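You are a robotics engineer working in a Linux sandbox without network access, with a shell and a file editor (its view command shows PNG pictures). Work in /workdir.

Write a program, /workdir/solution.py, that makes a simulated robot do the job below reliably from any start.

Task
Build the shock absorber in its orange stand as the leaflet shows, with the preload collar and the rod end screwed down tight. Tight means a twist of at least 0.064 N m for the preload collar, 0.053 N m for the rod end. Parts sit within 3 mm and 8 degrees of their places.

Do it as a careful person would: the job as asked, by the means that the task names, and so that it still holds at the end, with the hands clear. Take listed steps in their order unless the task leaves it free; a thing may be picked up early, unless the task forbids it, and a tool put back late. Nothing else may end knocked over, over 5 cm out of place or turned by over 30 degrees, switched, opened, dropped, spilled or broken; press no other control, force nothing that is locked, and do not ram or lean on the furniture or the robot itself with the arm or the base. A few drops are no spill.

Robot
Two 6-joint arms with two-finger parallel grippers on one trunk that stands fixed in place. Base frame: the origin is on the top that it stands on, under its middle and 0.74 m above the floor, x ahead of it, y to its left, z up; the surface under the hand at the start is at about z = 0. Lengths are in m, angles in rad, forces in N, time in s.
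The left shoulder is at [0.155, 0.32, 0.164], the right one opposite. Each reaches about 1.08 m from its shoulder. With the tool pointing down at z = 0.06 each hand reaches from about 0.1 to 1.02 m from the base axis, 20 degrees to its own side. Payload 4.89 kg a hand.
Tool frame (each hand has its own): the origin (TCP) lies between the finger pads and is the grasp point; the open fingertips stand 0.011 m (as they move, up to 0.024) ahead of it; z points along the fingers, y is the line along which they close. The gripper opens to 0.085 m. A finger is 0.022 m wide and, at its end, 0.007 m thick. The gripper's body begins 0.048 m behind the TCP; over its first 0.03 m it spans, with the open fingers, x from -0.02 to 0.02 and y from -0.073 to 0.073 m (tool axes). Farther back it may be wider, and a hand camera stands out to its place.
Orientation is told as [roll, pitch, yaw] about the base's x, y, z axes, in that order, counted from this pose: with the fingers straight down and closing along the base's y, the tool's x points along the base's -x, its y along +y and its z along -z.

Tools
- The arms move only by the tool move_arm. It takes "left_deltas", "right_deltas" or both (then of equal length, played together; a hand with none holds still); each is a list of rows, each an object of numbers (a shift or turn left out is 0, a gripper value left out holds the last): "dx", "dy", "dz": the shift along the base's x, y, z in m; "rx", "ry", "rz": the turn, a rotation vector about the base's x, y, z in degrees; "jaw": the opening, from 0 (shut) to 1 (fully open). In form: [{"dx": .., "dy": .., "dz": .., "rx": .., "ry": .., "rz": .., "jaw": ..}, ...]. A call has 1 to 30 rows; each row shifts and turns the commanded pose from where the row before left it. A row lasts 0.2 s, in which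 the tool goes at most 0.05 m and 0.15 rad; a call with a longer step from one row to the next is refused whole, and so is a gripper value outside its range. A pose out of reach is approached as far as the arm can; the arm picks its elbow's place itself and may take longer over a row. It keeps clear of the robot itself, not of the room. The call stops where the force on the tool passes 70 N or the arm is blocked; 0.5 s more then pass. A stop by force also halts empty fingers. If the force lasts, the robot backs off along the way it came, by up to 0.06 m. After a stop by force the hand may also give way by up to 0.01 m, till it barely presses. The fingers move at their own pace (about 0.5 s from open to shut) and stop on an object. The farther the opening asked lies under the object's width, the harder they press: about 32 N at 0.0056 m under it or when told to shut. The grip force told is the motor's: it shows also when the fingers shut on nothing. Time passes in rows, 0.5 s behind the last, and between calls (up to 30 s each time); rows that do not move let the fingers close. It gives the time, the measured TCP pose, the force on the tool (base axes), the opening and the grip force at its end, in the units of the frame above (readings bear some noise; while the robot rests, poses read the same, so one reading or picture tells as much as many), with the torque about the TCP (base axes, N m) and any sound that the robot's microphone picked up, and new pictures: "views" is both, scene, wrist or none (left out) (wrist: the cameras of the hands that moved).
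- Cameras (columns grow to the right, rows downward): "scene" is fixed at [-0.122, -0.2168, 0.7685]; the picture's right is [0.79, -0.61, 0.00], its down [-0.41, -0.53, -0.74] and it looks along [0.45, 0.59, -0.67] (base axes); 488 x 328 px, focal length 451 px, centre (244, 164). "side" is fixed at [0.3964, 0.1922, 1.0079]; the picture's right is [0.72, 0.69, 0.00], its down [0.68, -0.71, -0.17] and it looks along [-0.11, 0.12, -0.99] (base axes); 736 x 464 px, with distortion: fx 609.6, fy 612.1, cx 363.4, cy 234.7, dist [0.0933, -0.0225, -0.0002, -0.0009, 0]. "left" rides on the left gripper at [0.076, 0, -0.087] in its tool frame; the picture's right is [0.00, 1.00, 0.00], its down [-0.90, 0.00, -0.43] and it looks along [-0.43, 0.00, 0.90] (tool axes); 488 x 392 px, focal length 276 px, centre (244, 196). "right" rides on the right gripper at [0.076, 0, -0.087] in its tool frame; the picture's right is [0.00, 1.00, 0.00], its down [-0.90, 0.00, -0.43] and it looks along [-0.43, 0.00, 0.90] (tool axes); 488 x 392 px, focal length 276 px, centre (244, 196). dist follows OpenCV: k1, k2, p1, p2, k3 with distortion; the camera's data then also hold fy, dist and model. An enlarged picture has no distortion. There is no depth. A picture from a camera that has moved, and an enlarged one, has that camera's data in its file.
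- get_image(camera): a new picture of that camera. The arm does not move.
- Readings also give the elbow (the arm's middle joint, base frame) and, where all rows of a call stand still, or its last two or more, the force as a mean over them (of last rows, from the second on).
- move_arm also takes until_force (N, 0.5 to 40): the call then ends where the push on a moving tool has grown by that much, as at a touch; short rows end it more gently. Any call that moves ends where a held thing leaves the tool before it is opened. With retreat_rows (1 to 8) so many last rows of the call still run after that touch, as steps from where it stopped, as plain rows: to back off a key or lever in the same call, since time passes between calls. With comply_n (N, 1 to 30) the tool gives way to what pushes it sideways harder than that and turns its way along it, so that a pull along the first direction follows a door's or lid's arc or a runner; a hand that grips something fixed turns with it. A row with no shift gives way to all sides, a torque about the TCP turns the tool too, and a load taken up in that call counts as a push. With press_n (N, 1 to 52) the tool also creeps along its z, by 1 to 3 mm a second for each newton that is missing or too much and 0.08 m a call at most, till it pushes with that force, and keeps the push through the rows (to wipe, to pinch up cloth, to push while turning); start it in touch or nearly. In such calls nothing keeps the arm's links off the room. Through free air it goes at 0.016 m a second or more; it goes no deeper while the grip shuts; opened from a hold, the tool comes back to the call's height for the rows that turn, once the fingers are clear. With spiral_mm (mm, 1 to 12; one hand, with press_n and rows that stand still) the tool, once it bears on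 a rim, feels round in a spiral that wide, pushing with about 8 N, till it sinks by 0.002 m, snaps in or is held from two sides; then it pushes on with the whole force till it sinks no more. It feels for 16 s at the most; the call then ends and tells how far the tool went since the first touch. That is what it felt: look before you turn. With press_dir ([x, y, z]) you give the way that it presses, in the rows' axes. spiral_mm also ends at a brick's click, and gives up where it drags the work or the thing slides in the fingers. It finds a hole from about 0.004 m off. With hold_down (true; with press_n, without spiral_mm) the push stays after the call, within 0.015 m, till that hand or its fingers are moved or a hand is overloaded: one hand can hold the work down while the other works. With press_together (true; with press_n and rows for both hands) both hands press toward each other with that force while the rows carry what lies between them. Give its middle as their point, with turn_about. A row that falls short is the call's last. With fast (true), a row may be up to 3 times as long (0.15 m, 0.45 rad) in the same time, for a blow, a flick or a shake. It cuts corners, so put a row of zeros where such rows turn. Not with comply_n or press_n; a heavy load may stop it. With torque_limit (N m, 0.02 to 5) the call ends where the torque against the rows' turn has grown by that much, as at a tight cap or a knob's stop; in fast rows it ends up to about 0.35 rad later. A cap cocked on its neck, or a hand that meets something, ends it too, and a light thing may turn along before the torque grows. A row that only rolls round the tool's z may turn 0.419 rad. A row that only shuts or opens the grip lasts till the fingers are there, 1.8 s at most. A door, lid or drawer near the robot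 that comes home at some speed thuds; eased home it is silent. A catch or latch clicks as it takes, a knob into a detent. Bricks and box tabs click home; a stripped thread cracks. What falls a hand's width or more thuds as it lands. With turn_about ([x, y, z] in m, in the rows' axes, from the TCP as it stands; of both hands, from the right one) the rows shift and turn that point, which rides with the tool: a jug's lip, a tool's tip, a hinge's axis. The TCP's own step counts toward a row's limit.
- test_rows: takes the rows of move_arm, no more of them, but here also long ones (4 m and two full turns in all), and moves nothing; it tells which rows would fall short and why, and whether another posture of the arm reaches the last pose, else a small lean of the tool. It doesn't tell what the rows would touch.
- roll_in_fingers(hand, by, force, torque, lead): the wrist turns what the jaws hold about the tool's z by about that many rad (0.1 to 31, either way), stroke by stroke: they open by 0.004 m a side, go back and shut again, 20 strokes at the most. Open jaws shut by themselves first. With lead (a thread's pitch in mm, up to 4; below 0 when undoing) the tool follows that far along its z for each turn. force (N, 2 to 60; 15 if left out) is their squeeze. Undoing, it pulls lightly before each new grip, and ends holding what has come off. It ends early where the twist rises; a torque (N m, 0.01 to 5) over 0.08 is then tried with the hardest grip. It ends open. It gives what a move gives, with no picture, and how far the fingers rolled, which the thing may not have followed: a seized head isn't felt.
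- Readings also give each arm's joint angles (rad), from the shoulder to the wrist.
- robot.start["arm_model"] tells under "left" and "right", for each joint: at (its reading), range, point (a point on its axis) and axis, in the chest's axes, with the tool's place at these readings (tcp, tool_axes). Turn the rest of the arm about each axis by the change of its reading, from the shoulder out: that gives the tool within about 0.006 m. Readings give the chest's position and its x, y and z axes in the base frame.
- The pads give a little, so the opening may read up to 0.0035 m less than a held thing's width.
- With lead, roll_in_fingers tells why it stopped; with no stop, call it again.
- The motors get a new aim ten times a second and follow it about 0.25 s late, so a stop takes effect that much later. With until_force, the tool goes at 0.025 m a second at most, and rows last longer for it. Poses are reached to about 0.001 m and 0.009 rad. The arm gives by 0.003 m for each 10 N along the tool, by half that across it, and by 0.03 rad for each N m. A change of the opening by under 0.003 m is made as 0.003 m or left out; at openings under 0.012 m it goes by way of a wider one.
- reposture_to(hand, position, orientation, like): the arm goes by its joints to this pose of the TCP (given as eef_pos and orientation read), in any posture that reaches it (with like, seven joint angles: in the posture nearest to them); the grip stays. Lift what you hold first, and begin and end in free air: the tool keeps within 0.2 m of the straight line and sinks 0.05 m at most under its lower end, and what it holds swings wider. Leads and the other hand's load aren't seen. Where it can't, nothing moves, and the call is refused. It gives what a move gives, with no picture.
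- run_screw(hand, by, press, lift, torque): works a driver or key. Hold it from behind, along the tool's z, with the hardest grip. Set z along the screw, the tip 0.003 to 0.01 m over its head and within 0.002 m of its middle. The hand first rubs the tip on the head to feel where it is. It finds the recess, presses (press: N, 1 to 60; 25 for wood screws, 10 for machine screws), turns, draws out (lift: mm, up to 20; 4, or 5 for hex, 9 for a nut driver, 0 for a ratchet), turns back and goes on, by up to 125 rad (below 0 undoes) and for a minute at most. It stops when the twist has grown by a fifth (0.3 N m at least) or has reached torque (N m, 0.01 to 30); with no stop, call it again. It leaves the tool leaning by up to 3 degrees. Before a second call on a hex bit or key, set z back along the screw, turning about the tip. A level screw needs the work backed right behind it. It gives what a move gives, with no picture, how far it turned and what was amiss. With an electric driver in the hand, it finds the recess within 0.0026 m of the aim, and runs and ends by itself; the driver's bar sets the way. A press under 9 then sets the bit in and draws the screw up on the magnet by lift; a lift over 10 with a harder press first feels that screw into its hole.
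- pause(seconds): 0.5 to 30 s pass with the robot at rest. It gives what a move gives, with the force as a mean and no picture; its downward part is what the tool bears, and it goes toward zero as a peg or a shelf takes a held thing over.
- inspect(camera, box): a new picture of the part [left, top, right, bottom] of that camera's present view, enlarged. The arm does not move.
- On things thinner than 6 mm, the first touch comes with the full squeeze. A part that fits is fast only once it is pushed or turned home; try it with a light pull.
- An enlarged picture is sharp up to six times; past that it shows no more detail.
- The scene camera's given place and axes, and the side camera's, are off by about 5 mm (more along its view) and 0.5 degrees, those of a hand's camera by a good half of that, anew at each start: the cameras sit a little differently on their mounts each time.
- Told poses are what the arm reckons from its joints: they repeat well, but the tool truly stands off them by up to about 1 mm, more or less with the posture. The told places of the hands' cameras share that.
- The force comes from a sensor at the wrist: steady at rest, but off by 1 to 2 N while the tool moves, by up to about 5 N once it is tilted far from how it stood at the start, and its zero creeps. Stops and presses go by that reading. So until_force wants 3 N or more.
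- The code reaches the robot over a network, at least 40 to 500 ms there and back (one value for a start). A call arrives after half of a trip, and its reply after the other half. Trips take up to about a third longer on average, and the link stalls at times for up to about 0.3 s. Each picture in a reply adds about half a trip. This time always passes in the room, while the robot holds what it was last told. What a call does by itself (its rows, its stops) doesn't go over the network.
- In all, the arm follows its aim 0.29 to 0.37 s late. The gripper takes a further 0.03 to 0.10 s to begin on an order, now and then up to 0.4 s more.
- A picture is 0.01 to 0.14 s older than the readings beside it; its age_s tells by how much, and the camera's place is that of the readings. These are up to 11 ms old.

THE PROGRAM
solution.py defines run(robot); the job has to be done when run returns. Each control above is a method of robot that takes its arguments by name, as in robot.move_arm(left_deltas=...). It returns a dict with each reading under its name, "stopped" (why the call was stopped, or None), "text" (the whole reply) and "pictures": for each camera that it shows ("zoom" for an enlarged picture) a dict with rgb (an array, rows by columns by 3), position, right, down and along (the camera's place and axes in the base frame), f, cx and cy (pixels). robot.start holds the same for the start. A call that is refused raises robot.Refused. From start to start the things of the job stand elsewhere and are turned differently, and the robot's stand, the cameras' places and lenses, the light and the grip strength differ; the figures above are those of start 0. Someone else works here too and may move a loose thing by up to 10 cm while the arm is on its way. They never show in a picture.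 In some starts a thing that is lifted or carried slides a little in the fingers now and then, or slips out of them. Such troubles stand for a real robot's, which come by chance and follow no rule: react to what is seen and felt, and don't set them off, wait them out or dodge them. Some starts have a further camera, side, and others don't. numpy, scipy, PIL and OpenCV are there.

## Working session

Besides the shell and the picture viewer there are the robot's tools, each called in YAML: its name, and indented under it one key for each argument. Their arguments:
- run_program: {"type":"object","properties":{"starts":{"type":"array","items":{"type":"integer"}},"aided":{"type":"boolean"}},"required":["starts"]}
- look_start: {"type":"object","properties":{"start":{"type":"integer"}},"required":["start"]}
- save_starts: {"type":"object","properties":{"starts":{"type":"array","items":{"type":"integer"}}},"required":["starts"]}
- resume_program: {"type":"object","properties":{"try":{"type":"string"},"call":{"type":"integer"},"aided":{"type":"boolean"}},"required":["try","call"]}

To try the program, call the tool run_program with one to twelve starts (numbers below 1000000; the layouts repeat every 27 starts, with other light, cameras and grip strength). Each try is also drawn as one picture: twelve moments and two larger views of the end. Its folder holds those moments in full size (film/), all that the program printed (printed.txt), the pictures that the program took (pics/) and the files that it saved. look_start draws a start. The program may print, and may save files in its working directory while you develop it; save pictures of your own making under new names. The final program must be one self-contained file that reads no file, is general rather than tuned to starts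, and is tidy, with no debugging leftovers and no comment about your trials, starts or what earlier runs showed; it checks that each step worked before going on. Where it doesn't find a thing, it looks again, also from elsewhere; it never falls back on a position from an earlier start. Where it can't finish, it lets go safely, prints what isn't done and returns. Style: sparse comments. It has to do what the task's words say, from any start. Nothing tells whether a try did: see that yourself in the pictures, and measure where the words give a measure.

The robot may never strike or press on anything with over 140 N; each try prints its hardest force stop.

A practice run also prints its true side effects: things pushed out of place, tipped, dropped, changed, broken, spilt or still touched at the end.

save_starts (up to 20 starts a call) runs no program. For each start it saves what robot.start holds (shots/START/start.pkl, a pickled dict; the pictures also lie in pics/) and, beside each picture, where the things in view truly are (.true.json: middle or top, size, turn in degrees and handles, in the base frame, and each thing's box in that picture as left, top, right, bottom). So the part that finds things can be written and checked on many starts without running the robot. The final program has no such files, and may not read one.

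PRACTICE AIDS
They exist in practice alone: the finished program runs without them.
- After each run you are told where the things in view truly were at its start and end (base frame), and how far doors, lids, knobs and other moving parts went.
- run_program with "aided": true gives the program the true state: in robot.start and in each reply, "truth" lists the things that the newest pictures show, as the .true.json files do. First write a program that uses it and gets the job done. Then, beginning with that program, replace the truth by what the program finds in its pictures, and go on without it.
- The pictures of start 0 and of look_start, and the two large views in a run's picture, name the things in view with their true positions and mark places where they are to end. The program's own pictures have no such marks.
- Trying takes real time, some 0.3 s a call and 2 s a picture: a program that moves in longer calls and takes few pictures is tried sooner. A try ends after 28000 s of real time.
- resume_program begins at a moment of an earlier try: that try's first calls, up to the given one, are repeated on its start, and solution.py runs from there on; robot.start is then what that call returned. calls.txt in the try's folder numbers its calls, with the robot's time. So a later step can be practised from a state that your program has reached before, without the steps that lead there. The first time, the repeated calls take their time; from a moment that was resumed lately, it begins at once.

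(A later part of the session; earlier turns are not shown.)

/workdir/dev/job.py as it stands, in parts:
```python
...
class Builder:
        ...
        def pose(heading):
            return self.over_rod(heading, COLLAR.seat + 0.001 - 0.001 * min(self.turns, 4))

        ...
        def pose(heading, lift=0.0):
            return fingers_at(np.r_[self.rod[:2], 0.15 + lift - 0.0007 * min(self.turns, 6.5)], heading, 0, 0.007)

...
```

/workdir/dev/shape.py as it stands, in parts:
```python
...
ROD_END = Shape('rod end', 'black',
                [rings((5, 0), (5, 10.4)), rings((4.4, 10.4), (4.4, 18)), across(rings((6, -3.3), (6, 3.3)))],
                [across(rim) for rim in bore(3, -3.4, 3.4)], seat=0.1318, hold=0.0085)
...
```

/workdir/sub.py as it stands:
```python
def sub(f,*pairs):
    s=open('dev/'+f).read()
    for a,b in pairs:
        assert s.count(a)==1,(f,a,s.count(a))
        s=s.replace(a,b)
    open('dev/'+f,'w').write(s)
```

```bash
cd /workdir && sed -n 1,420p dev/job.py
```

```text
# ---------------------------------------------------------------- the table

def barrier(x, top):
    """Everything ahead of x, up to a height."""
    return block((x + 1, 0), 0, 1, 3, top)


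def bearing(v):
    return np.arctan2(v[1], v[0])


def apart(a, b):
    return np.linalg.norm((a - b)[:2])


class Table:
    """What is known of the table: the stand, the fixed things, and all that lies about."""

    def __init__(self):
        self.stand, self.stack_top = None, 0.092
        self.fixed, self.screens = [barrier(0.3, 0.27), barrier(0.7, 3)], []
        self.patches, self.spots = [], {shape: [] for shape in PARTS}

    def plate(self, top=PLATE_TOP):
        return block(self.stand.p, bearing(self.stand.R[:, 0]), 0.03, 0.042, top)

    def stack(self):
        if self.stand is None:
            return []
        at = self.stand.p
        return [block(at, bearing(self.stand.R[:, 0]), 0.02, 0.02, 0.037), post(at, 0.015, self.stack_top),
                post(at, 0.003, 0.137)]

    def update(self, chart):
        """Replaces what was known by what the chart shows."""
        def unseen(things):
            return [t for t in things if not chart.shows(t[1][None])[0]]

        self.patches = unseen(self.patches)
        for colour in ('red', 'orange', 'yellow', 'green', 'blue'):
            for middle, yaw, length, width in chart.patches(colour):
                if self.plate()(middle) > 0.004 and chart.shows(middle[None])[0]:
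                    top = 0.047 if colour == 'blue' else 0.02
                    self.patches.append((block(middle, yaw, length / 2, width / 2, top), middle, top))
        for shape, old in self.spots.items():
            self.spots[shape] = unseen(old) + chart.spots(shape.colour, max(shape.width, shape.height / 1.5) / 2)

    def candidates(self, shape, without=()):
        """The likeliest places of a part first."""
        def promise(spot):
            return spot[0] / (1 + (apart(spot[1], self.stand.p) / 0.4) ** 6)

        places = []
        for _, at in sorted(self.spots[shape], key=promise, reverse=True):
            if all(apart(at, other) > 0.02 for other in places + list(without)):
                places.append(at)
        return places

    def loose(self, but, low=True):
        """Solids for the loose things, but for the one at a place; with low False, the tall ones alone."""
        things = [(solid, at) for solid, at, top in self.patches if low or top > 0.03]
        for shape, count in ((COUPLER, 1), (SEAT, 2), (ROD_END, 1)):
            if low and shape in self.spots:
                things += [(post(at, 0.016, 0.014), at) for at in self.candidates(shape)[:count]]
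        return [solid for solid, at in things if but is None or apart(at, but) > 0.024]

    def obstacles(self, but, low=True):
        """What a hand has to keep clear of on the table; fingertips may come down on the plate."""
        return [self.plate(0.003)] + self.stack() + self.loose(but, low)


# ---------------------------------------------------------------- the job

TILT = rad(38.6)  # at this tilt the camera stands straight over what the fingers hold
SIGHT = rad(12.8)
HEADINGS = rad(np.arange(-180, 180, 10))
HOVER = 0.075
TIGHT = 0.09  # N m, with room for the sensor's noise
GOOD_MATCH, FAIR_MATCH, WEAK_MATCH = 0.52, 0.42, 0.3

# offset moves the fingers ahead and up from their usual place; end is the tilt for setting the part down again,
# or None if it goes on the stack.
Grasp = namedtuple('Grasp', 'arm heading tilt offset jaw end')


def view_poses(side, target, distance, leans, headings):
    """Tool poses that see the target clear of the fingers, leaning from straight down by so many degrees."""
    away = bearing(target - shoulder(side))
    for lean in rad(leans):
        for way in rad([0, 45, -45, 90, -90, 135, -135, 180] if lean else [0]):
            for heading in headings:
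                R = turn(lean * level(away + way - np.pi / 2)) @ tool_axes(heading, SIGHT)
                yield target - R @ (CAMERA_AT + distance * np.array([-np.sin(SIGHT), 0, np.cos(SIGHT)])), R


def fingers_at(point, heading, tilt, width):
    """The tool pose that brings the low end of the pads to a point."""
    R, share = tool_axes(heading, tilt), np.clip(tilt / TILT, -1, 1)
    rise = 0.011 * (1 - abs(share)) * abs(np.sin(tilt))
    return point + rise * UP - R @ [-0.011 * share, 0, finger_tip(width)], R


def grasp_pose(part, heading, tilt, offset=(0, 0)):
    point = part.p + part.shape.hold * part.axis
    point[2] = max(part.foot() + 0.001, point[2] - 0.008, 0.001)
    return fingers_at(point + offset[0] * level(heading) + offset[1] * UP, heading, tilt, part.shape.width)


def lies(part):
    return abs(part.axis[2]) < 0.7


def stands(part):
    return not lies(part) and (part.axis[2] > 0 or part.shape.either_way)


class Builder:
    def __init__(self, robot):
        self.arms = {side: Arm(robot, side) for side in SIGN}
        self.table = Table()
        self.worker = self.active = None
        self.rod = np.zeros(3)
        self.tried = []
        self.carried = False

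    # moving about

    def other(self, arm):
        return self.arms['left' if arm.side == 'right' else 'right']

    def space(self, arm, solids, jaw=None, load=None):
        other = self.other(arm)
        robot = other.solids(Q_PARK if other is self.active else other.q) + MAST
        ball = load and [[*load.middle, np.hypot(load.shape.width, load.shape.height) / 2]]
        return Space(arm.side, arm.jaw if jaw is None else jaw, self.table.fixed + solids, robot, ball)

    def airspace(self, arm, jaw):
        """The space above all loose things."""
        return self.space(arm, self.table.stack() + [barrier(-1, 0.047)], jaw, arm.held)

    def park(self, arm):
        if effort(arm.q, Q_PARK) < 0.05:
            return
        space = self.airspace(arm, arm.jaw)
        way = space.path(arm.q, Q_PARK, 100)
        room = space.room(np.linspace(arm.q, Q_PARK, 100))
        if way and arm.can_follow(poses_along(arm.side, way)):
            arm.play(poses_along(arm.side, way))
        elif room.min() > min(room[0], 0) - 0.02:
            log('REPOSTURE', arm.side, room[::10])
            arm.reposture(Q_PARK)

    def go(self, arm, poses, jaw=None, nearest=True, dip=0.0):
        """Takes the hand to one of the poses, from which it can go down by dip; False if there is no way to any."""
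        if self.active is not arm:
            self.active = arm
            self.park(self.other(arm))
        jaw = arm.jaw if jaw is None else jaw
        on_the_way = self.airspace(arm, min(jaw, arm.jaw))
        there = [self.airspace(arm, opening) for opening in np.linspace(min(jaw, 0.02), jaw, 3)]
        goals = [(q, pose) for pose in poses for q in [inverse(arm.side, *pose)] if q is not None]
        if nearest:
            goals.sort(key=lambda goal: effort(arm.q, goal[0]))
        free = (goal for goal in goals if len(goals) == 1 or all(space.room(goal[0])[0] > 0 for space in there))
        # Fingers that open too near the robot make the arm jump: shifts along their line test the room for that.
        spread = 0.008 if arm.held else (jaw - arm.jaw) / 2
        shifts = [spread + 0.004, -spread - 0.004, 0] if spread > 0 else []
        for q, (p, R) in islice(free, 8):
            way = on_the_way.path(arm.q, q)
            log('NOPATH', p, q) if not way else None
            probes = [(p + y * R[:, 1], R) for y in shifts]
            if dip:
                descent = [(p - z * UP, R) for z in np.linspace(0, dip, 6)[1:]]
                probes += descent + [(at - dip * UP, R) for at, _ in probes]
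            if way and arm.can_follow(poses_along(arm.side, way), probes):
                if jaw < arm.jaw:
                    arm.grip(jaw)
                arm.play(poses_along(arm.side, way, 0.022 if arm.held else 0.04) + [(p, R)] * 2)
                if jaw > arm.jaw:
                    arm.grip(jaw)
                return True
        return False

    def travel(self, arm, pose, jaw=None):
        if not self.go(arm, [pose], jaw):
            raise Trouble('there is no free way for the arm')

    # looking

    def chart(self, arm, middle):
        other = self.other(arm)
        hiding = other.solids(other.q) + arm.solids(arm.q)[:6] + MAST + self.table.stack()
        return Chart(arm.look(), arm.jaw, middle, hiding + self.table.screens)

    def find_stand(self):
        for side, y in (('right', 0.1), ('right', -0.2), ('left', 0.3), ('left', 0.0), ('right', 0.3)):
            arm, middle = self.arms[side], np.array([0.28, y, 0])
            if not self.go(arm, view_poses(side, middle, 0.55, [0, 10], rad([180, 0, 160, -160])), nearest=False):
                continue
            for at, _, length, width in self.chart(arm, middle).patches('orange'):
                if 0.04 < min(length, width) and max(length, width) < 0.11:
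                    guesses = [Pose(STAND, at * [1, 1, 0], turn(yaw * UP)) for yaw in rad(np.arange(-90, 90, 10))]
                    stand = match(Edges(arm.look(at, 0.15), STAND.colour), guesses, 0.025)
                    log('stand', stand)
                    if stand.match > WEAK_MATCH:
                        return stand
        raise Trouble('the stand was not found')

    def survey(self, ahead, aside):
        """Looks the table over from four places round the stand."""
        arm, at, charts = self.worker, self.table.stand.p, []
        for x, y in ((ahead, -aside), (-0.8 * ahead, -aside), (-0.8 * ahead, aside), (ahead, aside)):
            poses = view_poses(arm.side, at + [x, y, 0], 0.45, [0, 10, 20, 30], rad([180, 0, 160, -160]))
            if self.go(arm, poses, nearest=False):
                charts.append(self.chart(arm, at))
        return charts

    def map_table(self):
        table, at = self.table, self.table.stand.p
        table.fixed = [barrier(at[0] + 0.09, 0.27), barrier(at[0] + 0.39, 3)]
        charts = self.survey(0.11, 0.17)
        edge = np.vstack([chart.paper_edge() for chart in charts] + [at])
        foot = leaflet_foot(edge[(np.abs(edge - at - [0.2, 0, 0]) < [0.15, 0.46, 1]).all(1)])
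        log('leaflet', foot)
        if not foot:
            raise Trouble('the leaflet was not found')
        unseen = [block(at + [x, y, 0], 0, 1, 1, top) for x, top in ((1.15, 0.27), (0.5, 0.075)) for y in (-1.45, 1.45)]
        table.fixed = [easel(*foot), table.fixed[1]] + unseen
        table.screens = [easel(*(end - [0.005, 0, 0] for end in foot))] + table.fixed[1:]
        for chart in charts:
            chart.hiding += table.screens
            table.update(chart)

    def over_rod(self, heading, height=0.15):
        return fingers_at(np.r_[self.rod[:2], height], heading, TILT, 0.03)

    def plan_swing(self):
        """The widest clockwise run of headings, half a turn at most, in which the hand can work low on the stand."""
        space = self.space(self.worker, self.table.loose(None, low=False), 0.04)
        free = [space.room_along([self.over_rod(h + d, z) for d in rad([5, -5]) for z in (0.04, 0.1, 0.2)]) > 0
                for h in HEADINGS]
        count, first = max((np.cumprod(np.roll(free[::-1], i + 1)).sum(), h) for i, h in enumerate(HEADINGS))
        if count < 5:
            raise Trouble('there is no room to work round the stand')
        self.heading = first - rad(5) * (count - 1)
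        self.swing = min(rad(10) * (count - 1), np.pi)
        log('swing', self.worker.side, np.degrees(self.heading), np.degrees(self.swing), count)

    def calibrate(self):
        """Finds the camera's true place, and the rod's, from views of the body's red cap from all round."""
        arm, sightings = self.worker, []
        cap = Pose(CAP, self.rod * [1, 1, 0] + CAP.seat * UP)
        slanted = list(view_poses(arm.side, cap.middle, 0.26, [35], HEADINGS[::4]))
        stops = [[self.over_rod(self.heading + share * self.swing, 0.17)] for share in (0.5, -0.5, 0)]
        stops += [[(p, R) for p, R in slanted if abs(wrap(bearing(p + R @ CAMERA_AT - cap.p) - way)) < 0.9]
                  for way in rad([70, 180, -70])]
        for poses in stops:
            if self.go(arm, poses, MAX_JAW):
                picture = arm.look(cap.middle, 0.06)
                seen = match(Edges(picture, CAP.colour), [cap], 0.018)
                log('cap', seen, picture)
                if seen.match > FAIR_MATCH:
                    sightings.append((picture, picture.project(seen.middle)))
                    cap = seen if len(sightings) == 1 else cap
        if len(sightings) < 3:
            raise Trouble('the shock body was not seen well')

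        def misses(x):
            point, off = cap.middle + x[6:] / 1000, []
            for picture, pixel in sightings:
                picture.correct(x[:6] / 1000)
                off += list((picture.project(point) - pixel) / picture.scale(point) / 0.0004)
            return np.r_[off, x / [2.5, 2.5, 2.5, 4, 4, 4, 20, 20, 0.4]]

        x = optimize.least_squares(misses, np.zeros(9), loss='soft_l1').x / 1000
        log('lens', x * 1000, misses(x * 1000)[:-9] * 0.4)
        arm.lens, self.rod = x[:6], np.r_[cap.p[:2] + x[6:8], ROD_TIP.seat]
        self.travel(arm, self.over_rod(self.heading))
        guess = Pose(STAND, self.rod * [1, 1, 0], self.table.stand.R)
        stand = match(Edges(arm.look(guess.p, 0.11), STAND.colour), [guess], 0.003)
        self.table.stand = stand if stand.match > WEAK_MATCH else guess
        tip = match(Edges(arm.look(self.rod, 0.03), ROD_TIP.colour), [Pose(ROD_TIP, self.rod)], 0.003)
        log('stand', stand, tip)
        if tip.match > FAIR_MATCH:
            self.rod = tip.p

    def peer(self, shape, at):
        """Looks at a place from aside; gives the part and whether it rests flat on the table, or None."""
        table, round_it = self.table, at + rings((18, 8))[::6]
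        hiding = table.stack() + table.screens + MAST
        for arm in (self.worker, self.other(self.worker)):
            poses = list(view_poses(arm.side, at, 0.26, [35], HEADINGS[::3]))
            clear = [(p, R) for p, R in poses if in_sight(p + R @ CAMERA_AT, round_it, hiding).all()]
            if any(self.go(arm, choice, self.opening(arm, shape.width)) for choice in (clear, poses)):
                table.update(self.chart(arm, table.stand.p))
                edges = Edges(arm.look(at, 0.09), shape.colour)
                part, flat = identify(edges, shape, at, table.plate())
                log('peer', part, flat, edges.picture)
                return (part, flat) if part.match > FAIR_MATCH else None
        return None

    def find(self, shape):
        for ahead, aside in ((0, 0), (0.11, 0.17), (0.06, 0.08), (0.16, 0.33)):
            for chart in self.survey(ahead, aside) if ahead else ():
                self.table.update(chart)
            looked, fits = [], []
            while len(looked) < 4 and all(part.match < GOOD_MATCH for part, _ in fits):
                places = self.table.candidates(shape, looked)
                if not places:
                    break
                looked.append(places[0])
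                fits += filter(None, [self.peer(shape, places[0])])
            if fits:
                return max(fits, key=lambda fit: fit[0].match)
        raise Lost('it was not found')

    # choosing a grasp

    def opening(self, arm, width):
        return width + (0.009 if arm is self.worker else 0.016)

    def free_grasps(self, arm, part, low, tilts, offsets=((0, 0),), cramped=False):
        """The grasps that touch nothing else, the easiest first, for setting the part down as it was."""
        solids, shape, spaces = self.table.obstacles(part.middle, low), part.shape, {}
        ways = [(heading, shape.width) for heading in (np.r_[HEADINGS, HEADINGS + rad(5)] if cramped else HEADINGS)]
        if lies(part) or shape is ROD_END:
            ways = [(bearing(part.R[:, 2 if lies(part) else 1]) + half, shape.width) for half in (0, np.pi)]
            spokes = (shape.points - shape.hold * UP) @ part.R.T
            ways += [(h, 2 * np.abs(spokes @ level(h + np.pi / 2)).max()) for h in HEADINGS if cramped]
        for tilt, offset in product(rad(tilts), offsets):
            found = []
            for heading, width in ways if offset[0] * tilt < 0.003 else ():
                jaw, (p, R) = self.opening(arm, width), grasp_pose(part, heading, tilt, offset)
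                spaces[jaw] = spaces.get(jaw) or self.space(arm, solids, jaw)
                room = spaces[jaw].room_along([(p + z * UP, R) for z in (0, 0.012, 0.03, 0.05, HOVER)], close=True)
                if room > -0.002 * cramped:
                    found.append((effort(arm.q, inverse(arm.side, p, R)) - 400 * min(room, 0.004), heading, jaw))
            yield from (Grasp(arm, heading, tilt, offset, jaw, tilt) for _, heading, jaw in sorted(found))

    def useful_grasps(self, part, low=True):
        """Grasps for putting the part on the stack or, if it has fallen over, for turning it a quarter turn back."""
        if part.shape is ROD_END:
            for grasp in self.free_grasps(self.worker, part, low, np.array([53, 50, 56, 47]) - 90 * stands(part)):
                if stands(part) or part.lean(grasp.heading) < 0:
                    yield grasp._replace(end=None)
        elif stands(part):
            for grasp in self.free_grasps(self.worker, part, low, [np.degrees(TILT)]):
                yield grasp._replace(end=None)
        else:
            for arm in (self.worker, self.other(self.worker)):
                for grasp in self.free_grasps(arm, part, low, [52, 45, -36, -44, 38]):
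                    if not lies(part) or part.shape.either_way or part.lean(grasp.heading) * grasp.tilt < 0:
                        yield grasp._replace(end=max(grasp.tilt - np.sign(grasp.tilt) * np.pi / 2, rad(-42)))

    def shifting_grasps(self, part, low):
        """Grasps by either arm for moving the part into the open."""
        upright, slanted = [0, 12, -12, 25, -25], [38, -36, 47, -44, 56]
        shifted, raised = [(0.006, 0), (-0.006, 0)], [(0, 0.005), (0.006, 0.005), (-0.006, 0.005)]
        tiers = [(upright + slanted, [(0, 0)]), (upright + slanted, shifted),
                 (slanted + upright, [(0, 0)] + shifted, True), (slanted + upright, raised[:1], True),
                 ([0, 6, -6, 12, -12], raised, True)]
        for tier, arm in product(tiers, (self.worker, self.other(self.worker))):
            yield from self.free_grasps(arm, part, low, *tier)

    def untried(self, part, grasp):
        """Notes the grasp; False if one much like it has failed there before."""
        for at, old in self.tried:
            alike = (old.arm, old.tilt, old.offset) == (grasp.arm, grasp.tilt, grasp.offset)
            if alike and apart(at, part.middle) < 0.01 and abs(wrap(old.heading - grasp.heading)) < rad(15):
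                return False
        self.tried.append((part.middle, grasp))
        return True

    # handling

    def take(self, arm, part, p, R, loosely=False):
        """Comes down round the part and shuts the fingers on it."""
        clear = np.ptp(part.place(part.shape.points)[:, 2]) + (0.009 if loosely else 0.004)
        arm.settle(p + clear * UP, R)
        if arm.lower(clear):
            if arm.p[2] > p[2] + (0.0065 if loosely else 0.003):
                raise Trouble('the fingers came down on something')
            arm.line(arm.p + 0.0005 * UP)
        held = part.in_tool(arm.p, arm.R)
        arm.grip(part.shape.jaw)
        log('grip', arm.width, arm.squeeze, arm.p - p)
        if not arm.grips(arm.width if loosely and lies(part) else part.shape.width, 0.009 if loosely else 0.0045):
            raise Trouble('the fingers did not close on it')
        arm.held = held.moved(np.array([0, -held.middle[1], 0]))

    def pick(self, part, grasp):
        """Takes the part up, from right over it."""
        arm, shape, heading = grasp.arm, part.shape, grasp.heading
        edges = Edges(arm.look(part.middle, 0.03 + shape.height), shape.colour)
        seen = match(edges, [part], 0.01)
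        log('hover', seen, edges.picture)
        coils = lies(part) and shape in SPRINGS
        if seen.match < (0.15 if coils else 0.35):
            raise Trouble('it is no longer where it was seen')
        if lies(part):
            heading += wrap(bearing(seen.axis) - bearing(part.axis))
        p, R = grasp_pose(seen, heading, grasp.tilt, grasp.offset)
        arm.line(p + HOVER * UP, R)
        self.take(arm, seen, p, R, loosely=grasp.end is not None)
        arm.line(arm.aim_p + HOVER * UP)
        self.tried = []

    def release(self, arm):
        shape, arm.held = arm.held.shape, None
        arm.grip(self.opening(arm, max(shape.width, arm.width)))

    def set_down(self, arm, tilt):
        """Puts the held part on an open place from which the job can go on with it."""
        table, shape, balls = self.table, arm.held.shape, hand_balls(arm.width)
        space = self.space(arm, table.obstacles(arm.p), self.opening(arm, max(shape.width, arm.width)))
        places = [table.stand.p + r * level(a) for r in (0.11, 0.15, 0.19, 0.23) for a in HEADINGS[::2]]
        taken = space.solids + space.robot_solids + [post(arm.p, 0, 1)]
        places = [at for at in places if min(solid(at) for solid in taken) > 0.05]
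```

```bash
cd /workdir && diff old/dev_049/shape.py dev/shape.py; diff old/dev_049/job.py dev/job.py | head -150; grep -h "identify rod end" runs/054_*/log.txt | head -30
```

```text
245c245
<     if shape is ROD_END:  # the eye lies flat or on its edge
---
>     if shape is ROD_END:  # the eye lies flat, on its edge, or is on top
247a248
>         kinds += [[resting(shape, at, UP, roll) for roll in headings[:18]]]
267,268c268,269
<         on_edge = shape is ROD_END and abs(pose.R[2, 1]) < 0.7
<         return pose.match + 0.07 * flat + 0.04 * (pose.axis[2] > 0.9) + 0.08 * (pose.axis[2] < -0.9) - 0.13 * on_edge
---
>         unusual = shape is ROD_END and abs(pose.R[2, 1]) < 0.7
>         return pose.match + 0.07 * flat + 0.04 * (pose.axis[2] > 0.9) + 0.08 * (pose.axis[2] < -0.9) - 0.13 * unusual
79a80
> TIGHT = 0.09  # N m, with room for the sensor's noise
179c180
<                 arm.play(poses_along(arm.side, way) + [(p, R)] * 2)
---
>                 arm.play(poses_along(arm.side, way, 0.022 if arm.held else 0.04) + [(p, R)] * 2)
327,328c328,329
<         if lies(part):
<             ways = [(bearing(part.axis) + half, shape.width) for half in (0, np.pi)]
---
>         if lies(part) or shape is ROD_END:
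>             ways = [(bearing(part.R[:, 2 if lies(part) else 1]) + half, shape.width) for half in (0, np.pi)]
344,345c345,346
<             for grasp in self.free_grasps(self.worker, part, low, [53, 50, 56, 47]):
<                 if part.lean(grasp.heading) < 0:
---
>             for grasp in self.free_grasps(self.worker, part, low, np.array([53, 50, 56, 47]) - 90 * stands(part)):
>                 if stands(part) or part.lean(grasp.heading) < 0:
534a536
>         grid += [(1.1, 0), (-1.1, 0), (0, 0.9), (0, -0.9)]
539c541
<         for x, y in [(0, 4)] + grid[:17]:
---
>         for x, y in [(0, 4)] + grid[:21]:
591c593
<         """Screws the collar down in swings of the tilted hand, until the twist stops two right at their start."""
---
>         """Screws the collar down in swings of the tilted hand, until it has borne a firm twist twice."""
609,610c611,612
<         stops = 0
<         while self.turns < 6:
---
>         stopped, firm = False, 0
>         while self.turns < 5.5:
614c616,620
<             stopped = arm.play(swing(first, last), torque_limit=0.22)
---
>             feeling = stopped or self.turns > 3.9
>             if feeling:  # the pads slip more easily at some angles than at others, so these short swings vary
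>                 stopped = arm.play(swing(first, max(last, first - rad(RANDOM.uniform(18, 38)))))
>             else:
>                 stopped = arm.play(swing(first, last), torque_limit=0.22)
617,620c623,626
<             log('collar', round(self.turns, 2), stopped, np.degrees(turned).round(), arm.squeeze)
<             arm.grip(0.04)
<             stops = stops + 1 if stopped and turned < rad(35) else 0
<             if stops >= (2 if self.turns > 3.7 else 5):
---
>             twist = arm.let_go_twist(0.04)
>             log('collar', round(self.turns, 2), stopped, np.degrees(turned).round(), feeling, round(twist, 2))
>             firm += feeling and twist > TIGHT
>             if firm >= (2 if self.turns > 3.7 else 5):
653,655c659
<             twist = arm.moment[2]
<             arm.grip(0.022)
<             twist, self.bore = twist - arm.moment[2], self.eye_heading
---
>             twist, self.bore = arm.let_go_twist(0.022), self.eye_heading
657c661
<             if twist > 0.08 and self.turns > 5:
---
>             if twist > TIGHT and self.turns > 5:
300   592 identify rod end [0.09 0.15 0.13] [0.16 0.09 0.11]
304   597 identify rod end [0.64 0.55 0.3 ] [0.71 0.49 0.28]
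324   631 identify rod end [0.48 0.4  0.58] [0.55 0.34 0.56]
333   645 identify rod end [0.6  0.54 0.31] [0.67 0.48 0.29]
353   681 identify rod end [0.41 0.42 0.67] [0.48 0.36 0.65]
257   482 identify rod end [0.14 0.17 0.1 ] [0.21 0.11 0.08]
261   486 identify rod end [0.64 0.39 0.34 0.47 0.79 0.53 0.58 0.46 0.37] [0.71 0.33 0.32 0.47 0.79 0.4  0.45 0.37 0.28]
281   516 identify rod end [0.63 0.52 0.32] [0.7  0.46 0.3 ]
301   549 identify rod end [0.45 0.37 0.6 ] [0.52 0.31 0.58]
319   579 identify rod end [0.48 0.48 0.51] [0.55 0.42 0.49]
323   584 identify rod end [0.12 0.17 0.08 0.25 0.13 0.34 0.26 0.25 0.21] [0.19 0.11 0.06 0.25 0.13 0.21 0.13 0.16 0.12]
327   588 identify rod end [0.13 0.14 0.06 0.29 0.11 0.16 0.28 0.25 0.17] [0.2  0.08 0.04 0.29 0.11 0.03 0.15 0.16 0.04]
331   591 identify rod end [0.06 0.08 0.04] [0.13 0.02 0.02]
341   600 identify rod end [0.44 0.44 0.51] [0.51 0.38 0.49]
345   603 identify rod end [0.31 0.14 0.1  0.18 0.15 0.32 0.28 0.25 0.18] [0.38 0.08 0.08 0.18 0.15 0.19 0.15 0.16 0.09]
349   608 identify rod end [0.16 0.24 0.24] [0.23 0.18 0.22]
353   610 identify rod end [0.18 0.24 0.21] [0.25 0.18 0.19]
374   638 identify rod end [0.47 0.52 0.54] [0.54 0.46 0.52]
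378   642 identify rod end [0.25 0.31 0.38] [0.32 0.25 0.36]
382   645 identify rod end [0.27 0.39 0.27] [0.34 0.33 0.25]
386   648 identify rod end [0.26 0.32 0.34] [0.33 0.26 0.32]
396   659 identify rod end [0.5  0.51 0.51] [0.57 0.45 0.49]
400   664 identify rod end [0.27 0.3  0.24] [0.34 0.24 0.22]
404   666 identify rod end [0.23 0.26 0.25] [0.3  0.2  0.23]
408   670 identify rod end [0.34 0.37 0.36] [0.41 0.31 0.34]
418   679 identify rod end [0.49 0.55 0.53] [0.56 0.49 0.51]
422   684 identify rod end [0.26 0.36 0.27] [0.33 0.3  0.25]
426   686 identify rod end [0.31 0.26 0.28] [0.38 0.2  0.26]
430   690 identify rod end [0.25 0.3  0.36] [0.32 0.24 0.34]
450   726 identify rod end [0.46 0.46 0.52] [0.53 0.4  0.5 ]
```

```bash
cd /workdir && cat sub.py && python3 - <<'E'
from sub import sub
sub('shape.py',("""        unusual = shape is ROD_END and abs(pose.R[2, 1]) < 0.7
        return pose.match + 0.07 * flat + 0.04 * (pose.axis[2] > 0.9) + 0.08 * (pose.axis[2] < -0.9) - 0.13 * unusual
""","""        upright, inverted = pose.axis[2] > 0.9, pose.axis[2] < -0.9
        if shape is ROD_END:
            return pose.match + 0.07 * flat - 0.13 * (abs(pose.R[2, 1]) < 0.7) - 0.08 * upright
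        return pose.match + 0.07 * flat + 0.04 * upright + 0.08 * inverted
"""))
E
sed -n 420,770p dev/job.py
```

```text
def sub(f,*pairs):
    s=open('dev/'+f).read()
    for a,b in pairs:
        assert s.count(a)==1,(f,a,s.count(a))
        s=s.replace(a,b)
    open('dev/'+f,'w').write(s)
        places = [at for at in places if min(solid(at) for solid in taken) > 0.05]
        margins = np.where(np.arange(len(balls)) < FINGERTIP_BALLS, 0.001, 0.006)
        for at in sorted(places, key=lambda at: apart(at, arm.p)):
            for heading in sorted(HEADINGS[::2], key=lambda h: level(h + np.pi / 2) @ arm.R[:, 1]):
                R = tool_axes(heading, tilt)
                part = arm.held.on_tool(np.zeros(3), R)
                p = at - part.middle
                p[2] = -min(part.foot(), (balls[:, :3] @ R[2] - balls[:, 3] - margins).min())
                if space.room_along([(p + z * UP, R) for z in (0, 0.03, HOVER)], close=True) <= 0:
                    continue
                if not any(self.useful_grasps(resting(shape, at, unit(part.axis * ([1, 1, 0] if lies(part) else UP))))):
                    if lies(part):
                        continue
                    break
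                if self.go(arm, [(p + HOVER * UP, R)], dip=HOVER):
                    log('set down', at, np.degrees([heading, tilt]), part.axis, p[2] + part.foot())
                    arm.line(p + 0.014 * UP)
                    arm.lower(0.014)
                    self.release(arm)
                    table.spots[shape] = [(1.0, at)]
                    arm.line(arm.aim_p + HOVER * UP, step=0.01)
                    return
        raise Trouble('there is no open place to set it down')

    def fetch(self, shape):
        """Picks the part up for the stack, or else moves or turns it to make that possible; True if it is held."""
        part, flat = self.find(shape)
        for low in (True, False):
            for grasp in chain(self.useful_grasps(part, low) if flat else (), self.shifting_grasps(part, low)):
                p, R = grasp_pose(part, grasp.heading, grasp.tilt, grasp.offset)
                if self.untried(part, grasp) and self.go(grasp.arm, [(p + HOVER * UP, R)], grasp.jaw, dip=HOVER):
                    log('grasp', grasp.arm.side, low, np.degrees(grasp[1:3]), grasp.offset, grasp.end and np.degrees(grasp.end))
                    self.pick(part, grasp)
                    if grasp.end is not None:
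                        self.set_down(grasp.arm, grasp.end)
                    return grasp.end is None
        self.tried = []
        raise Trouble('the fingers cannot get round it')

    # on the stack

    def measure_held(self, least=0.0):
        """Sees where the part now sits in the fingers, heeding only a shift of at least so much."""
        arm, shape = self.worker, self.worker.held.shape
        if not arm.grips(shape.width):
            raise Trouble('the fingers no longer hold it square')
        part = arm.held.on_tool(arm.p, arm.R)
        edges = Edges(arm.look(part.middle, 0.045), shape.colour)
        shifts, spins = np.split(np.kron(np.eye(2), edges.picture.axes.T), 2)
        if shape is ROD_END:
            seen = match(edges, [part], 0.009, np.array([shifts[0], FREE[2]]))
            seen = part.moved((seen.p - part.p) * UP) if seen.match > WEAK_MATCH else part
        else:
            seen = match(edges, [part], 0.008, np.vstack([shifts, spins[:2 * (shape is BUMP_STOP)]]))
        log('held', seen, edges.picture, part)
        if seen.match > WEAK_MATCH and np.linalg.norm(seen.p - part.p) >= least:
            arm.held = seen.in_tool(arm.p, arm.R)

    def upright_pose(self, point, heading):
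        """The tool pose that holds the part upright with its foot at a point."""
        held = self.worker.held
        R = tool_axes(heading, np.arctan2(held.axis[0], -held.axis[2]))
        R = turn(np.cross(R @ held.axis, UP)) @ R
        return point - R @ held.p, R

    def foot_height(self):
        return self.worker.held.on_tool(self.worker.p, self.worker.R).p[2]

    def lower_on(self, nudge, heading, lowest):
        """Lowers the held part over the rod; True if it touched before its foot got that low."""
        arm = self.worker
        arm.settle(*self.upright_pose(self.rod + nudge + 0.006 * UP, heading))
        touched = arm.lower(self.rod[2] + 0.006 - lowest)
        log('lowered', touched, nudge, self.foot_height(), arm.held.shape.seat)
        return touched

    def lift_off(self):
        arm = self.worker
        arm.rise_to(arm.aim_p[2] + self.rod[2] + 0.006 - self.foot_height(), 0.006)

    def slip_on(self):
        """Lowers a ring over the rod until it rests on the stack, or is far enough on to slide home."""
        arm, shape, heading = self.worker, self.worker.held.shape, self.heading
        home = self.rod[2] - 0.006 if shape in (BUMP_STOP, SEAT) else shape.seat + 0.007
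        self.travel(arm, self.upright_pose(self.rod + 0.03 * UP, heading))
        self.carried = True
        for nudge in [0 * UP] * 2 + [0.0009 * level(heading + a) for a in rad([0, 180, 90, 270])]:
            arm.line(*self.upright_pose(self.rod + 0.012 * UP, heading), still=2)
            self.measure_held()
            if self.lower_on(nudge, heading, shape.seat - 0.01) and self.foot_height() < home:
                self.release(arm)
                arm.rise_to(0.165)
                return
            self.lift_off()
        raise Trouble('it would not go over the rod')

    def rod_end_heading(self):
        """A heading for setting the rod end down, such that its eye comes parallel as it comes tight."""
        arm = self.worker
        space, roll = self.space(arm, [], load=arm.held), np.pi / 2 * (abs(arm.held.R[1, 1]) > 0.7)
        for turns, half in product(sorted(np.arange(0.25, 0.6, 0.02), key=lambda t: abs(t - 0.42)), (0, np.pi)):
            self.bore = self.eye_heading + 2 * np.pi * turns + half
            heading = self.bore + roll
            p, R = self.upright_pose(self.rod + 0.03 * UP, heading)
            poses = [(p, R), (p - 0.035 * UP, R), (p - 0.03 * UP - 0.05 * R[:, 2], R)]
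            if space.room_along(poses) > 0 and self.go(arm, [(p, R)], dip=0.035):
                log('rod end heading', turns, np.degrees(heading))
                return heading
        raise Trouble('there is no room to set it on the rod')

    def start_rod_end(self):
        """Feels for the rod's tip with the rod end's rim, then tries place after place until it sinks on."""
        arm, heading = self.worker, self.rod_end_heading()
        self.carried = True
        along, aside = level(heading), level(heading + np.pi / 2)
        grid = [(2 * i + j % 2, 1.6 * j) for i in range(-4, 4) for j in (0, 1, -1)]
        grid += [(1.1, 0), (-1.1, 0), (0, 0.9), (0, -0.9)]
        grid.sort(key=lambda at: np.hypot(at[0] / 2.5, at[1] / 0.9))
        arm.line(*self.upright_pose(self.rod + 0.008 * UP, heading), still=2)
        self.measure_held()
        rim = None
        for x, y in [(0, 4)] + grid[:21]:
            touched = self.lower_on((x * along + y * aside) / 1000, heading, ROD_END.seat - 0.004)
            self.measure_held(0.0012)
            if rim is None and touched:
                rim = np.clip(self.foot_height(), self.rod[2] - 0.0003, self.rod[2] + 0.002)
            log('foot', self.foot_height(), rim)
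            if touched and self.foot_height() < rim - 0.0016:
                self.release(arm)
                arm.line(arm.aim_p - 0.05 * arm.aim_R[:, 2])
                return
            self.lift_off()
        raise Trouble('it would not go over the rod')

    def on_stack(self, shape):
        """The part's pose on the rod as seen from aside, or None if it is not there."""
        arm, table, top = self.worker, self.table, self.table.stack_top
        table.stack_top = max(top, shape.seat + shape.height + 0.001)
        at = np.r_[self.rod[:2], max(shape.seat, 0.08) + shape.height / 2]
        poses = view_poses(arm.side, at, 0.22, [55], HEADINGS[::3])
        if shape is ROD_END:
            poses = [(p, R) for p, R in poses if abs((p + R @ CAMERA_AT - at) @ level(self.bore)) > 0.1]
        if not self.go(arm, poses):
            raise Trouble('the stack cannot be seen')
        body = [post(self.rod, 0.009, 0.081), post(self.rod, 0.006, 0.09)]
        edges = Edges(arm.look(at, 0.06 if shape is ROD_END else 0.11), shape.colour, body)
        freedom = np.array([np.r_[unit(np.cross(edges.picture.axes[:, 2], UP)), 0, 0, 0], FREE[2], FREE[5]])
        lowest = shape.seat - (0.005 if shape in (COLLAR, ROD_END) else 0.001)
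        yaws = self.bore + rad(np.arange(0, 180, 15)) if shape is ROD_END else [0]
        guesses = [Pose(shape, np.r_[self.rod[:2], z], turn(yaw * UP))
                   for z in np.arange(lowest, 0.137, 0.002) for yaw in yaws]
        enough = 0.36 if shape.colour in ('white', 'black') else 0.25
        seen = match(edges, guesses, 0.002, freedom, 8)
        log('stack', seen, edges.picture, seen.p[2] - shape.seat)
        if seen.match < enough and shape in (COLLAR, SHORT_SPRING, COUPLER, LONG_SPRING):
            askew = [pose.moved(0 * UP, 0.35 * level(a)) for pose in guesses[2::3] for a in HEADINGS[::4]]
            seen = match(edges, askew, 0.008, np.vstack([freedom, FREE[3:5]]), 8)
            seen.match -= 0.05
            log('askew', seen, edges.picture)
        if seen.match < enough or seen.p[2] < lowest - 0.0025:
            table.stack_top = top
            return None
        return seen

    def take_off(self, part):
        """Takes a part that hangs too high or askew off the rod, and back to the table."""
        arm, shape = self.worker, part.shape
        part = Pose(shape, np.r_[self.rod[:2], part.middle[2] - shape.height / 2])
        self.travel(arm, self.over_rod(self.heading, 0.17), shape.width + 0.018)
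        self.take(arm, part, *grasp_pose(part, self.heading, TILT), loosely=True)
        self.recover()

    def tighten_collar(self):
        """Screws the collar down in swings of the tilted hand, until it has borne a firm twist twice."""
        arm = self.worker

        def pose(heading):
            return self.over_rod(heading, COLLAR.seat + 0.001 - 0.001 * min(self.turns, 4))

        def swing(start, stop):
            return [pose(h) for h in np.linspace(start, stop, int(abs(stop - start) / 0.13) + 2)[1:]]

        self.plan_swing()
        for half in self.swing * np.array([0.5, 0.4, 0.3, 0.2]):
            first, last = self.heading + half, self.heading - half
            if self.go(arm, [self.over_rod(first)], 0.04) and arm.can_follow([pose(first)] + swing(first, last)):
                break
        else:
            raise Trouble('there is no room to turn it')
        if arm.line(*pose(first), step=0.01, until_force=8):
            raise Trouble('the fingers came down on something')
        stopped, firm = False, 0
        while self.turns < 5.5:
            arm.grip(COLLAR.width - 0.008)
            if not arm.grips(COLLAR.width):
                raise Trouble('the fingers did not close on it')
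            feeling = stopped or self.turns > 3.9
            if feeling:  # the pads slip more easily at some angles than at others, so these short swings vary
                stopped = arm.play(swing(first, max(last, first - rad(RANDOM.uniform(18, 38)))))
            else:
                stopped = arm.play(swing(first, last), torque_limit=0.22)
            turned = wrap(first - bearing(arm.R[:, 0]) - half) + half
            self.turns += turned / 2 / np.pi
            twist = arm.let_go_twist(0.04)
            log('collar', round(self.turns, 2), stopped, np.degrees(turned).round(), feeling, round(twist, 2))
            firm += feeling and twist > TIGHT
            if firm >= (2 if self.turns > 3.7 else 5):
                arm.rise_to(0.165)
                return
            arm.play(swing(first - turned, first))
        self.turns = 4.0
        raise Trouble('it did not come tight')

    def tighten_rod_end(self, part):
        """Turns the rod end by the flats of its eye, stopping only where the eye is parallel to the lower one."""
        arm = self.worker
        if abs(part.R[:, 1] @ level(self.bore)) < np.cos(rad(25)):
            self.bore = bearing(part.R[:, 1])

        def pose(heading, lift=0.0):
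            return fingers_at(np.r_[self.rod[:2], 0.15 + lift - 0.0007 * min(self.turns, 6.5)], heading, 0, 0.007)

        def swing(start, stop):
            arm.play([pose(h) for h in np.linspace(start, stop, int(abs(stop - start) / 0.14) + 2)[1:]])

        space = self.space(arm, [], 0.022)
        ends = self.eye_heading + rad([90, -90]) - rad(2)  # the body turns by that much in its stand
        end = max(ends, key=lambda e: space.room_along([pose(e + a) for a in np.linspace(0, np.pi, 13)]))
        start = end + (self.bore + np.pi / 2 - end) % np.pi
        self.travel(arm, pose(start, 0.04), 0.022)
        arm.settle(*pose(start, 0.014))
        if arm.lower(0.014):
            raise Trouble('the fingers came down on it')
        while self.turns < 7.2:
            arm.grip(0)
            if not 0.004 < arm.width < 0.009:
                raise Trouble('the fingers did not close on its eye')
            self.turns += (start - end) / 2 / np.pi
            swing(start, end)
            twist, self.bore = arm.let_go_twist(0.022), self.eye_heading
            log('rod end', round(self.turns, 2), round(twist, 3))
            if twist > TIGHT and self.turns > 5:
                arm.line(*pose(end, 0.05))
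                return
            start = end + np.pi
            swing(end, start)
        self.turns = 6.0
        raise Trouble('it did not come tight')

    # the steps

    def recover(self):
        """Gets the hand clear; what it still holds goes back on the table."""
        arm = self.active
        if arm.held and not arm.grips(arm.width):
            arm.held = None
        if not arm.held:
            arm.grip(min(max(arm.jaw, arm.width + 0.009), MAX_JAW))
        arm.rise_to(0.2 if apart(arm.p, self.rod) < 0.05 else 0.1, 0.01)
        if arm.held:
            part = arm.held.on_tool(arm.p, arm.R)
            tilt = np.arctan2(arm.R[2, 0], -arm.R[2, 2])
            self.set_down(arm, rad(53) if part.shape is ROD_END and not lies(part) else tilt)

    def prepare(self):
        self.table.stand = self.find_stand()
        self.worker = self.arms['left' if self.table.stand.p[1] < 0 else 'right']
        self.rod = np.r_[self.table.stand.p[:2], ROD_TIP.seat]
        self.map_table()
        self.plan_swing()
        self.calibrate()
        self.eye_heading = self.bore = bearing(self.table.stand.R[:, 0])
        return True

    def advance(self, shape):
        """Takes the next step with a part; True once it sits on the stack and, if it has a thread, is tight."""
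        threaded = shape in (COLLAR, ROD_END)
        part = self.on_stack(shape) if self.carried else None
        if part is None:
            self.carried = False
            if self.fetch(shape):
                self.turns = 0.0
                (self.start_rod_end if shape is ROD_END else self.slip_on)()
            return False
        if shape is not ROD_END and (part.p[2] > shape.seat + (0.005 if threaded else 0.0032) or part.axis[2] < 0.98):
            self.take_off(part)
            return False
        if threaded:
            if shape is COLLAR:
                self.tighten_collar()
            else:
                self.tighten_rod_end(part)
            part = self.on_stack(shape)
            if part is None or part.p[2] > shape.seat - 0.001:
                raise Trouble('it has not gone down its thread')
        del self.table.spots[shape]
        self.carried = False
        return True

    def persist(self, name, step, tries):
        """Repeats a step until it is done, getting the hand clear after each mishap."""
        upset, losses = False, 0
        for _ in range(tries):
            try:
                if upset:
                    self.recover()
                upset = False
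                if step():
                    return
            except Trouble as trouble:
                print(f'{name}: {trouble}')
                log('TROUBLE', trouble)
                upset, losses = True, losses + isinstance(trouble, Lost)
                self.carried |= isinstance(trouble, Lost)
                if losses > 1:
                    break
        raise Trouble(f'gave up on the {name}')

    def build(self):
        self.persist('stand', self.prepare, 3)
        for shape in PARTS:
            self.persist(shape.name, lambda: self.advance(shape), 24)

    def stand_back(self):
        arm = self.active
        try:
            self.recover()
        except Trouble:
            if arm.held:
                arm.lower(arm.p[2])
                self.release(arm)
                arm.rise_to(0.2)
        self.park(arm)


def run(robot):
    builder = Builder(robot)
    try:
        builder.build()
        print('The shock absorber is built.')
    except Trouble as trouble:
        print(f'Not done, {trouble}. Still to fit: {", ".join(shape.name for shape in builder.table.spots)}.')
    try:
        builder.stand_back()
    except Trouble as trouble:
        print(f'The arm stays where it is: {trouble}')
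```

```bash
cd /workdir && cat dev/arm.py; sed -n 1,30p dev/core.py
```

```text
# ---------------------------------------------------------------- arms

CAMERA_AT = np.array([0.076, 0.0, -0.087])


class Arm:
    """One arm: its latest readings, its moves and its camera."""

    def __init__(self, robot, side):
        self.robot, self.side = robot, side
        self.view, self.lens = robot.start['pictures'][side], np.zeros(6)
        self.take(robot.start)
        self.aim_p, self.aim_R, self.jaw, self.held = self.p, self.R, self.width, None
        self.mount = self.R.T @ np.column_stack([self.view[k] for k in ('right', 'down', 'along')])

    def take(self, reply):
        def read(name):
            return np.array(reply[f'{self.side}_{name}'])
        self.p, self.q = read('eef_pos'), read('joint angles')[JOINTS]
        self.R = Rotation.from_euler('xyz', read('orientation')).as_matrix() @ TOOL_DOWN
        self.force, self.moment = read('contact_force'), read('moment')
        self.width, self.squeeze = float(read('grip_width')), float(read('grasp_force'))

    def ask(self, control, **arguments):
        try:
            return getattr(self.robot, control)(**arguments)
        except self.robot.Refused as refusal:
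            raise Trouble(f'{control} was refused: {refusal}') from refusal

    def rows(self, poses):
        """The rows that lead through the poses, and the pose that they end in."""
        rows, at, axes = [], self.aim_p, self.aim_R
        for p, R in poses:
            shift, spin = np.round(p - at, 4), np.round(np.degrees(rotvec(R @ axes.T)), 2)
            rows.append(dict(zip(('dx', 'dy', 'dz', 'rx', 'ry', 'rz'), map(float, np.r_[shift, spin]))))
            at, axes = at + shift, turn(rad(spin)) @ axes
        return rows, at, axes

    def can_follow(self, poses, then=()):
        """Whether the robot itself takes this run of poses, and then those few more."""
        rows = self.rows(poses[::-(len(poses) // (30 - len(then)) + 1)][::-1] + list(then))[0]
        text = self.ask('test_rows', **{self.side + '_deltas': rows})['text']
        log('ORACLE', text[:200]) if 'fall short' in text else None
        return 'fall short' not in text

    def play(self, poses, jaw=None, **options):
        """Moves through the poses, setting the jaw in the first row; True if a touch or twist ended the move."""
        for first in range(0, len(poses), 30):
            rows, p, R = self.rows(poses[first:first + 30])
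            if jaw is not None:
                self.jaw, rows[0]['jaw'] = jaw, float(np.clip(jaw / MAX_JAW, 0, 1))
            reply = self.ask('move_arm', **{self.side + '_deltas': rows}, **options)
            self.take(reply)
            why = reply['stopped'] or 'out of reach' in reply['text'] and 'out of reach'
            self.aim_p, self.aim_R = (self.p, self.R) if why else (p, R)
            if why and 'left the tool' in why:
                self.held = None
                raise Trouble('it slipped out of the fingers')
            if reply['stopped'] and options:
                return True
            if why:
                raise Trouble(f'the {self.side} arm was stopped: {why}')
        return False

    def reposture(self, q):
        p, R = forward(self.side, q)
        self.take(self.ask('reposture_to', hand=self.side, position=p.tolist(), like=np.insert(q, 2, 0).tolist(),
                           orientation=Rotation.from_matrix(R @ TOOL_DOWN).as_euler('xyz').tolist()))
        self.aim_p, self.aim_R = self.p, self.R

    def grip(self, jaw):
        self.play([(self.aim_p, self.aim_R)], jaw)

    def let_go_twist(self, jaw):
        """Opens the fingers; gives the clockwise twist that they were putting on the thing."""
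        loaded = self.moment[2]
        self.grip(jaw)
        return loaded - self.moment[2]

    def grips(self, width, under=0.0045):
        """Whether the fingers press on something about that wide."""
        return max(width - under, 0.003) < self.width < width + 0.003 and self.squeeze > 2

    def line(self, p, R=None, step=0.02, still=0, **options):
        R = self.aim_R if R is None else R
        spin = rotvec(R @ self.aim_R.T)
        n = int(max(np.linalg.norm(p - self.aim_p) / step, np.linalg.norm(spin) / 0.12)) + 1
        poses = [(self.aim_p + (p - self.aim_p) * t, turn(spin * t) @ self.aim_R) for t in np.arange(1, n + 1) / n]
        return self.play(poses + poses[-1:] * still, **options)

    def settle(self, p, R):
        """Goes there, then makes up for what the arm fell short."""
        self.line(p, R, still=2)
        self.line(2 * p - self.p, still=1)

    def lower(self, depth, force=4):
        """Goes straight down; True if it touched something on the way."""
        return self.line(self.aim_p - depth * UP, step=0.002, until_force=force)

    def rise_to(self, height, step=0.02):
        if height > self.aim_p[2]:
            self.line(np.r_[self.aim_p[:2], height], step=step)

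    def look(self, target=None, span=None):
        """The whole view, or one enlarged to show span metres round the target."""
        if target is None:
            return Picture(self.ask('get_image', camera=self.side)['pictures'][self.side], self.R, self.lens)
        axes = dict(zip(('right', 'down', 'along'), (self.R @ self.mount).T))
        whole = Picture({**self.view, **axes, 'position': self.p + self.R @ CAMERA_AT}, self.R, self.lens)
        size = np.array(whole.rgb.shape[1::-1], float)
        half = size / 2 * np.clip(span * whole.scale(target) / size[1], 1 / 6, 1)
        middle = np.clip(whole.project(target), half, size - half)
        box = [float(x) for x in np.r_[middle - half, middle + half]]
        return Picture(self.ask('inspect', camera=self.side, box=box)['pictures']['zoom'], self.R, self.lens)

    def solids(self, q):
        k = links(self.side, q)
        hand = rod(k['tcp'][0], k['tcp'][0] - 0.2 * k['R'][0][:, 2], 0.09)
        return trunk(self.side) + [rod(a[0], b[0], r) for a, b, r in arm_rods(self.side, k)] + [hand]
"""Builds the shock absorber in its stand with one working arm and its hand camera."""
from collections import namedtuple
from itertools import chain, islice, permutations, product

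import cv2
import numpy as np
from scipy import ndimage, optimize
from scipy.spatial.transform import Rotation

UP = np.array([0.0, 0.0, 1.0])
TOOL_DOWN = np.diag([-1.0, 1.0, -1.0])
SIGN = {'left': 1.0, 'right': -1.0}
JOINTS = [0, 1, 3, 4, 5, 6]
Q_LOW = np.array([-2.93, -1.62, 0.22, -1.1, 0.22, -2.93])
Q_HIGH = np.array([2.93, 1.9, 2.8, 4.7, 2.92, 2.93])
Q_PARK = np.array([1.57, -0.65, 1.6, 0.95, 1.571, 0.0])
Q_WEIGHT = np.array([1.0, 1.0, 0.8, 0.4, 0.4, 0.2])
MAX_JAW = 0.085
RANDOM = np.random.default_rng(0)
rad = np.radians


class Trouble(Exception):
    """A step did not work."""


class Lost(Trouble):
    """A part is nowhere to be seen."""
```

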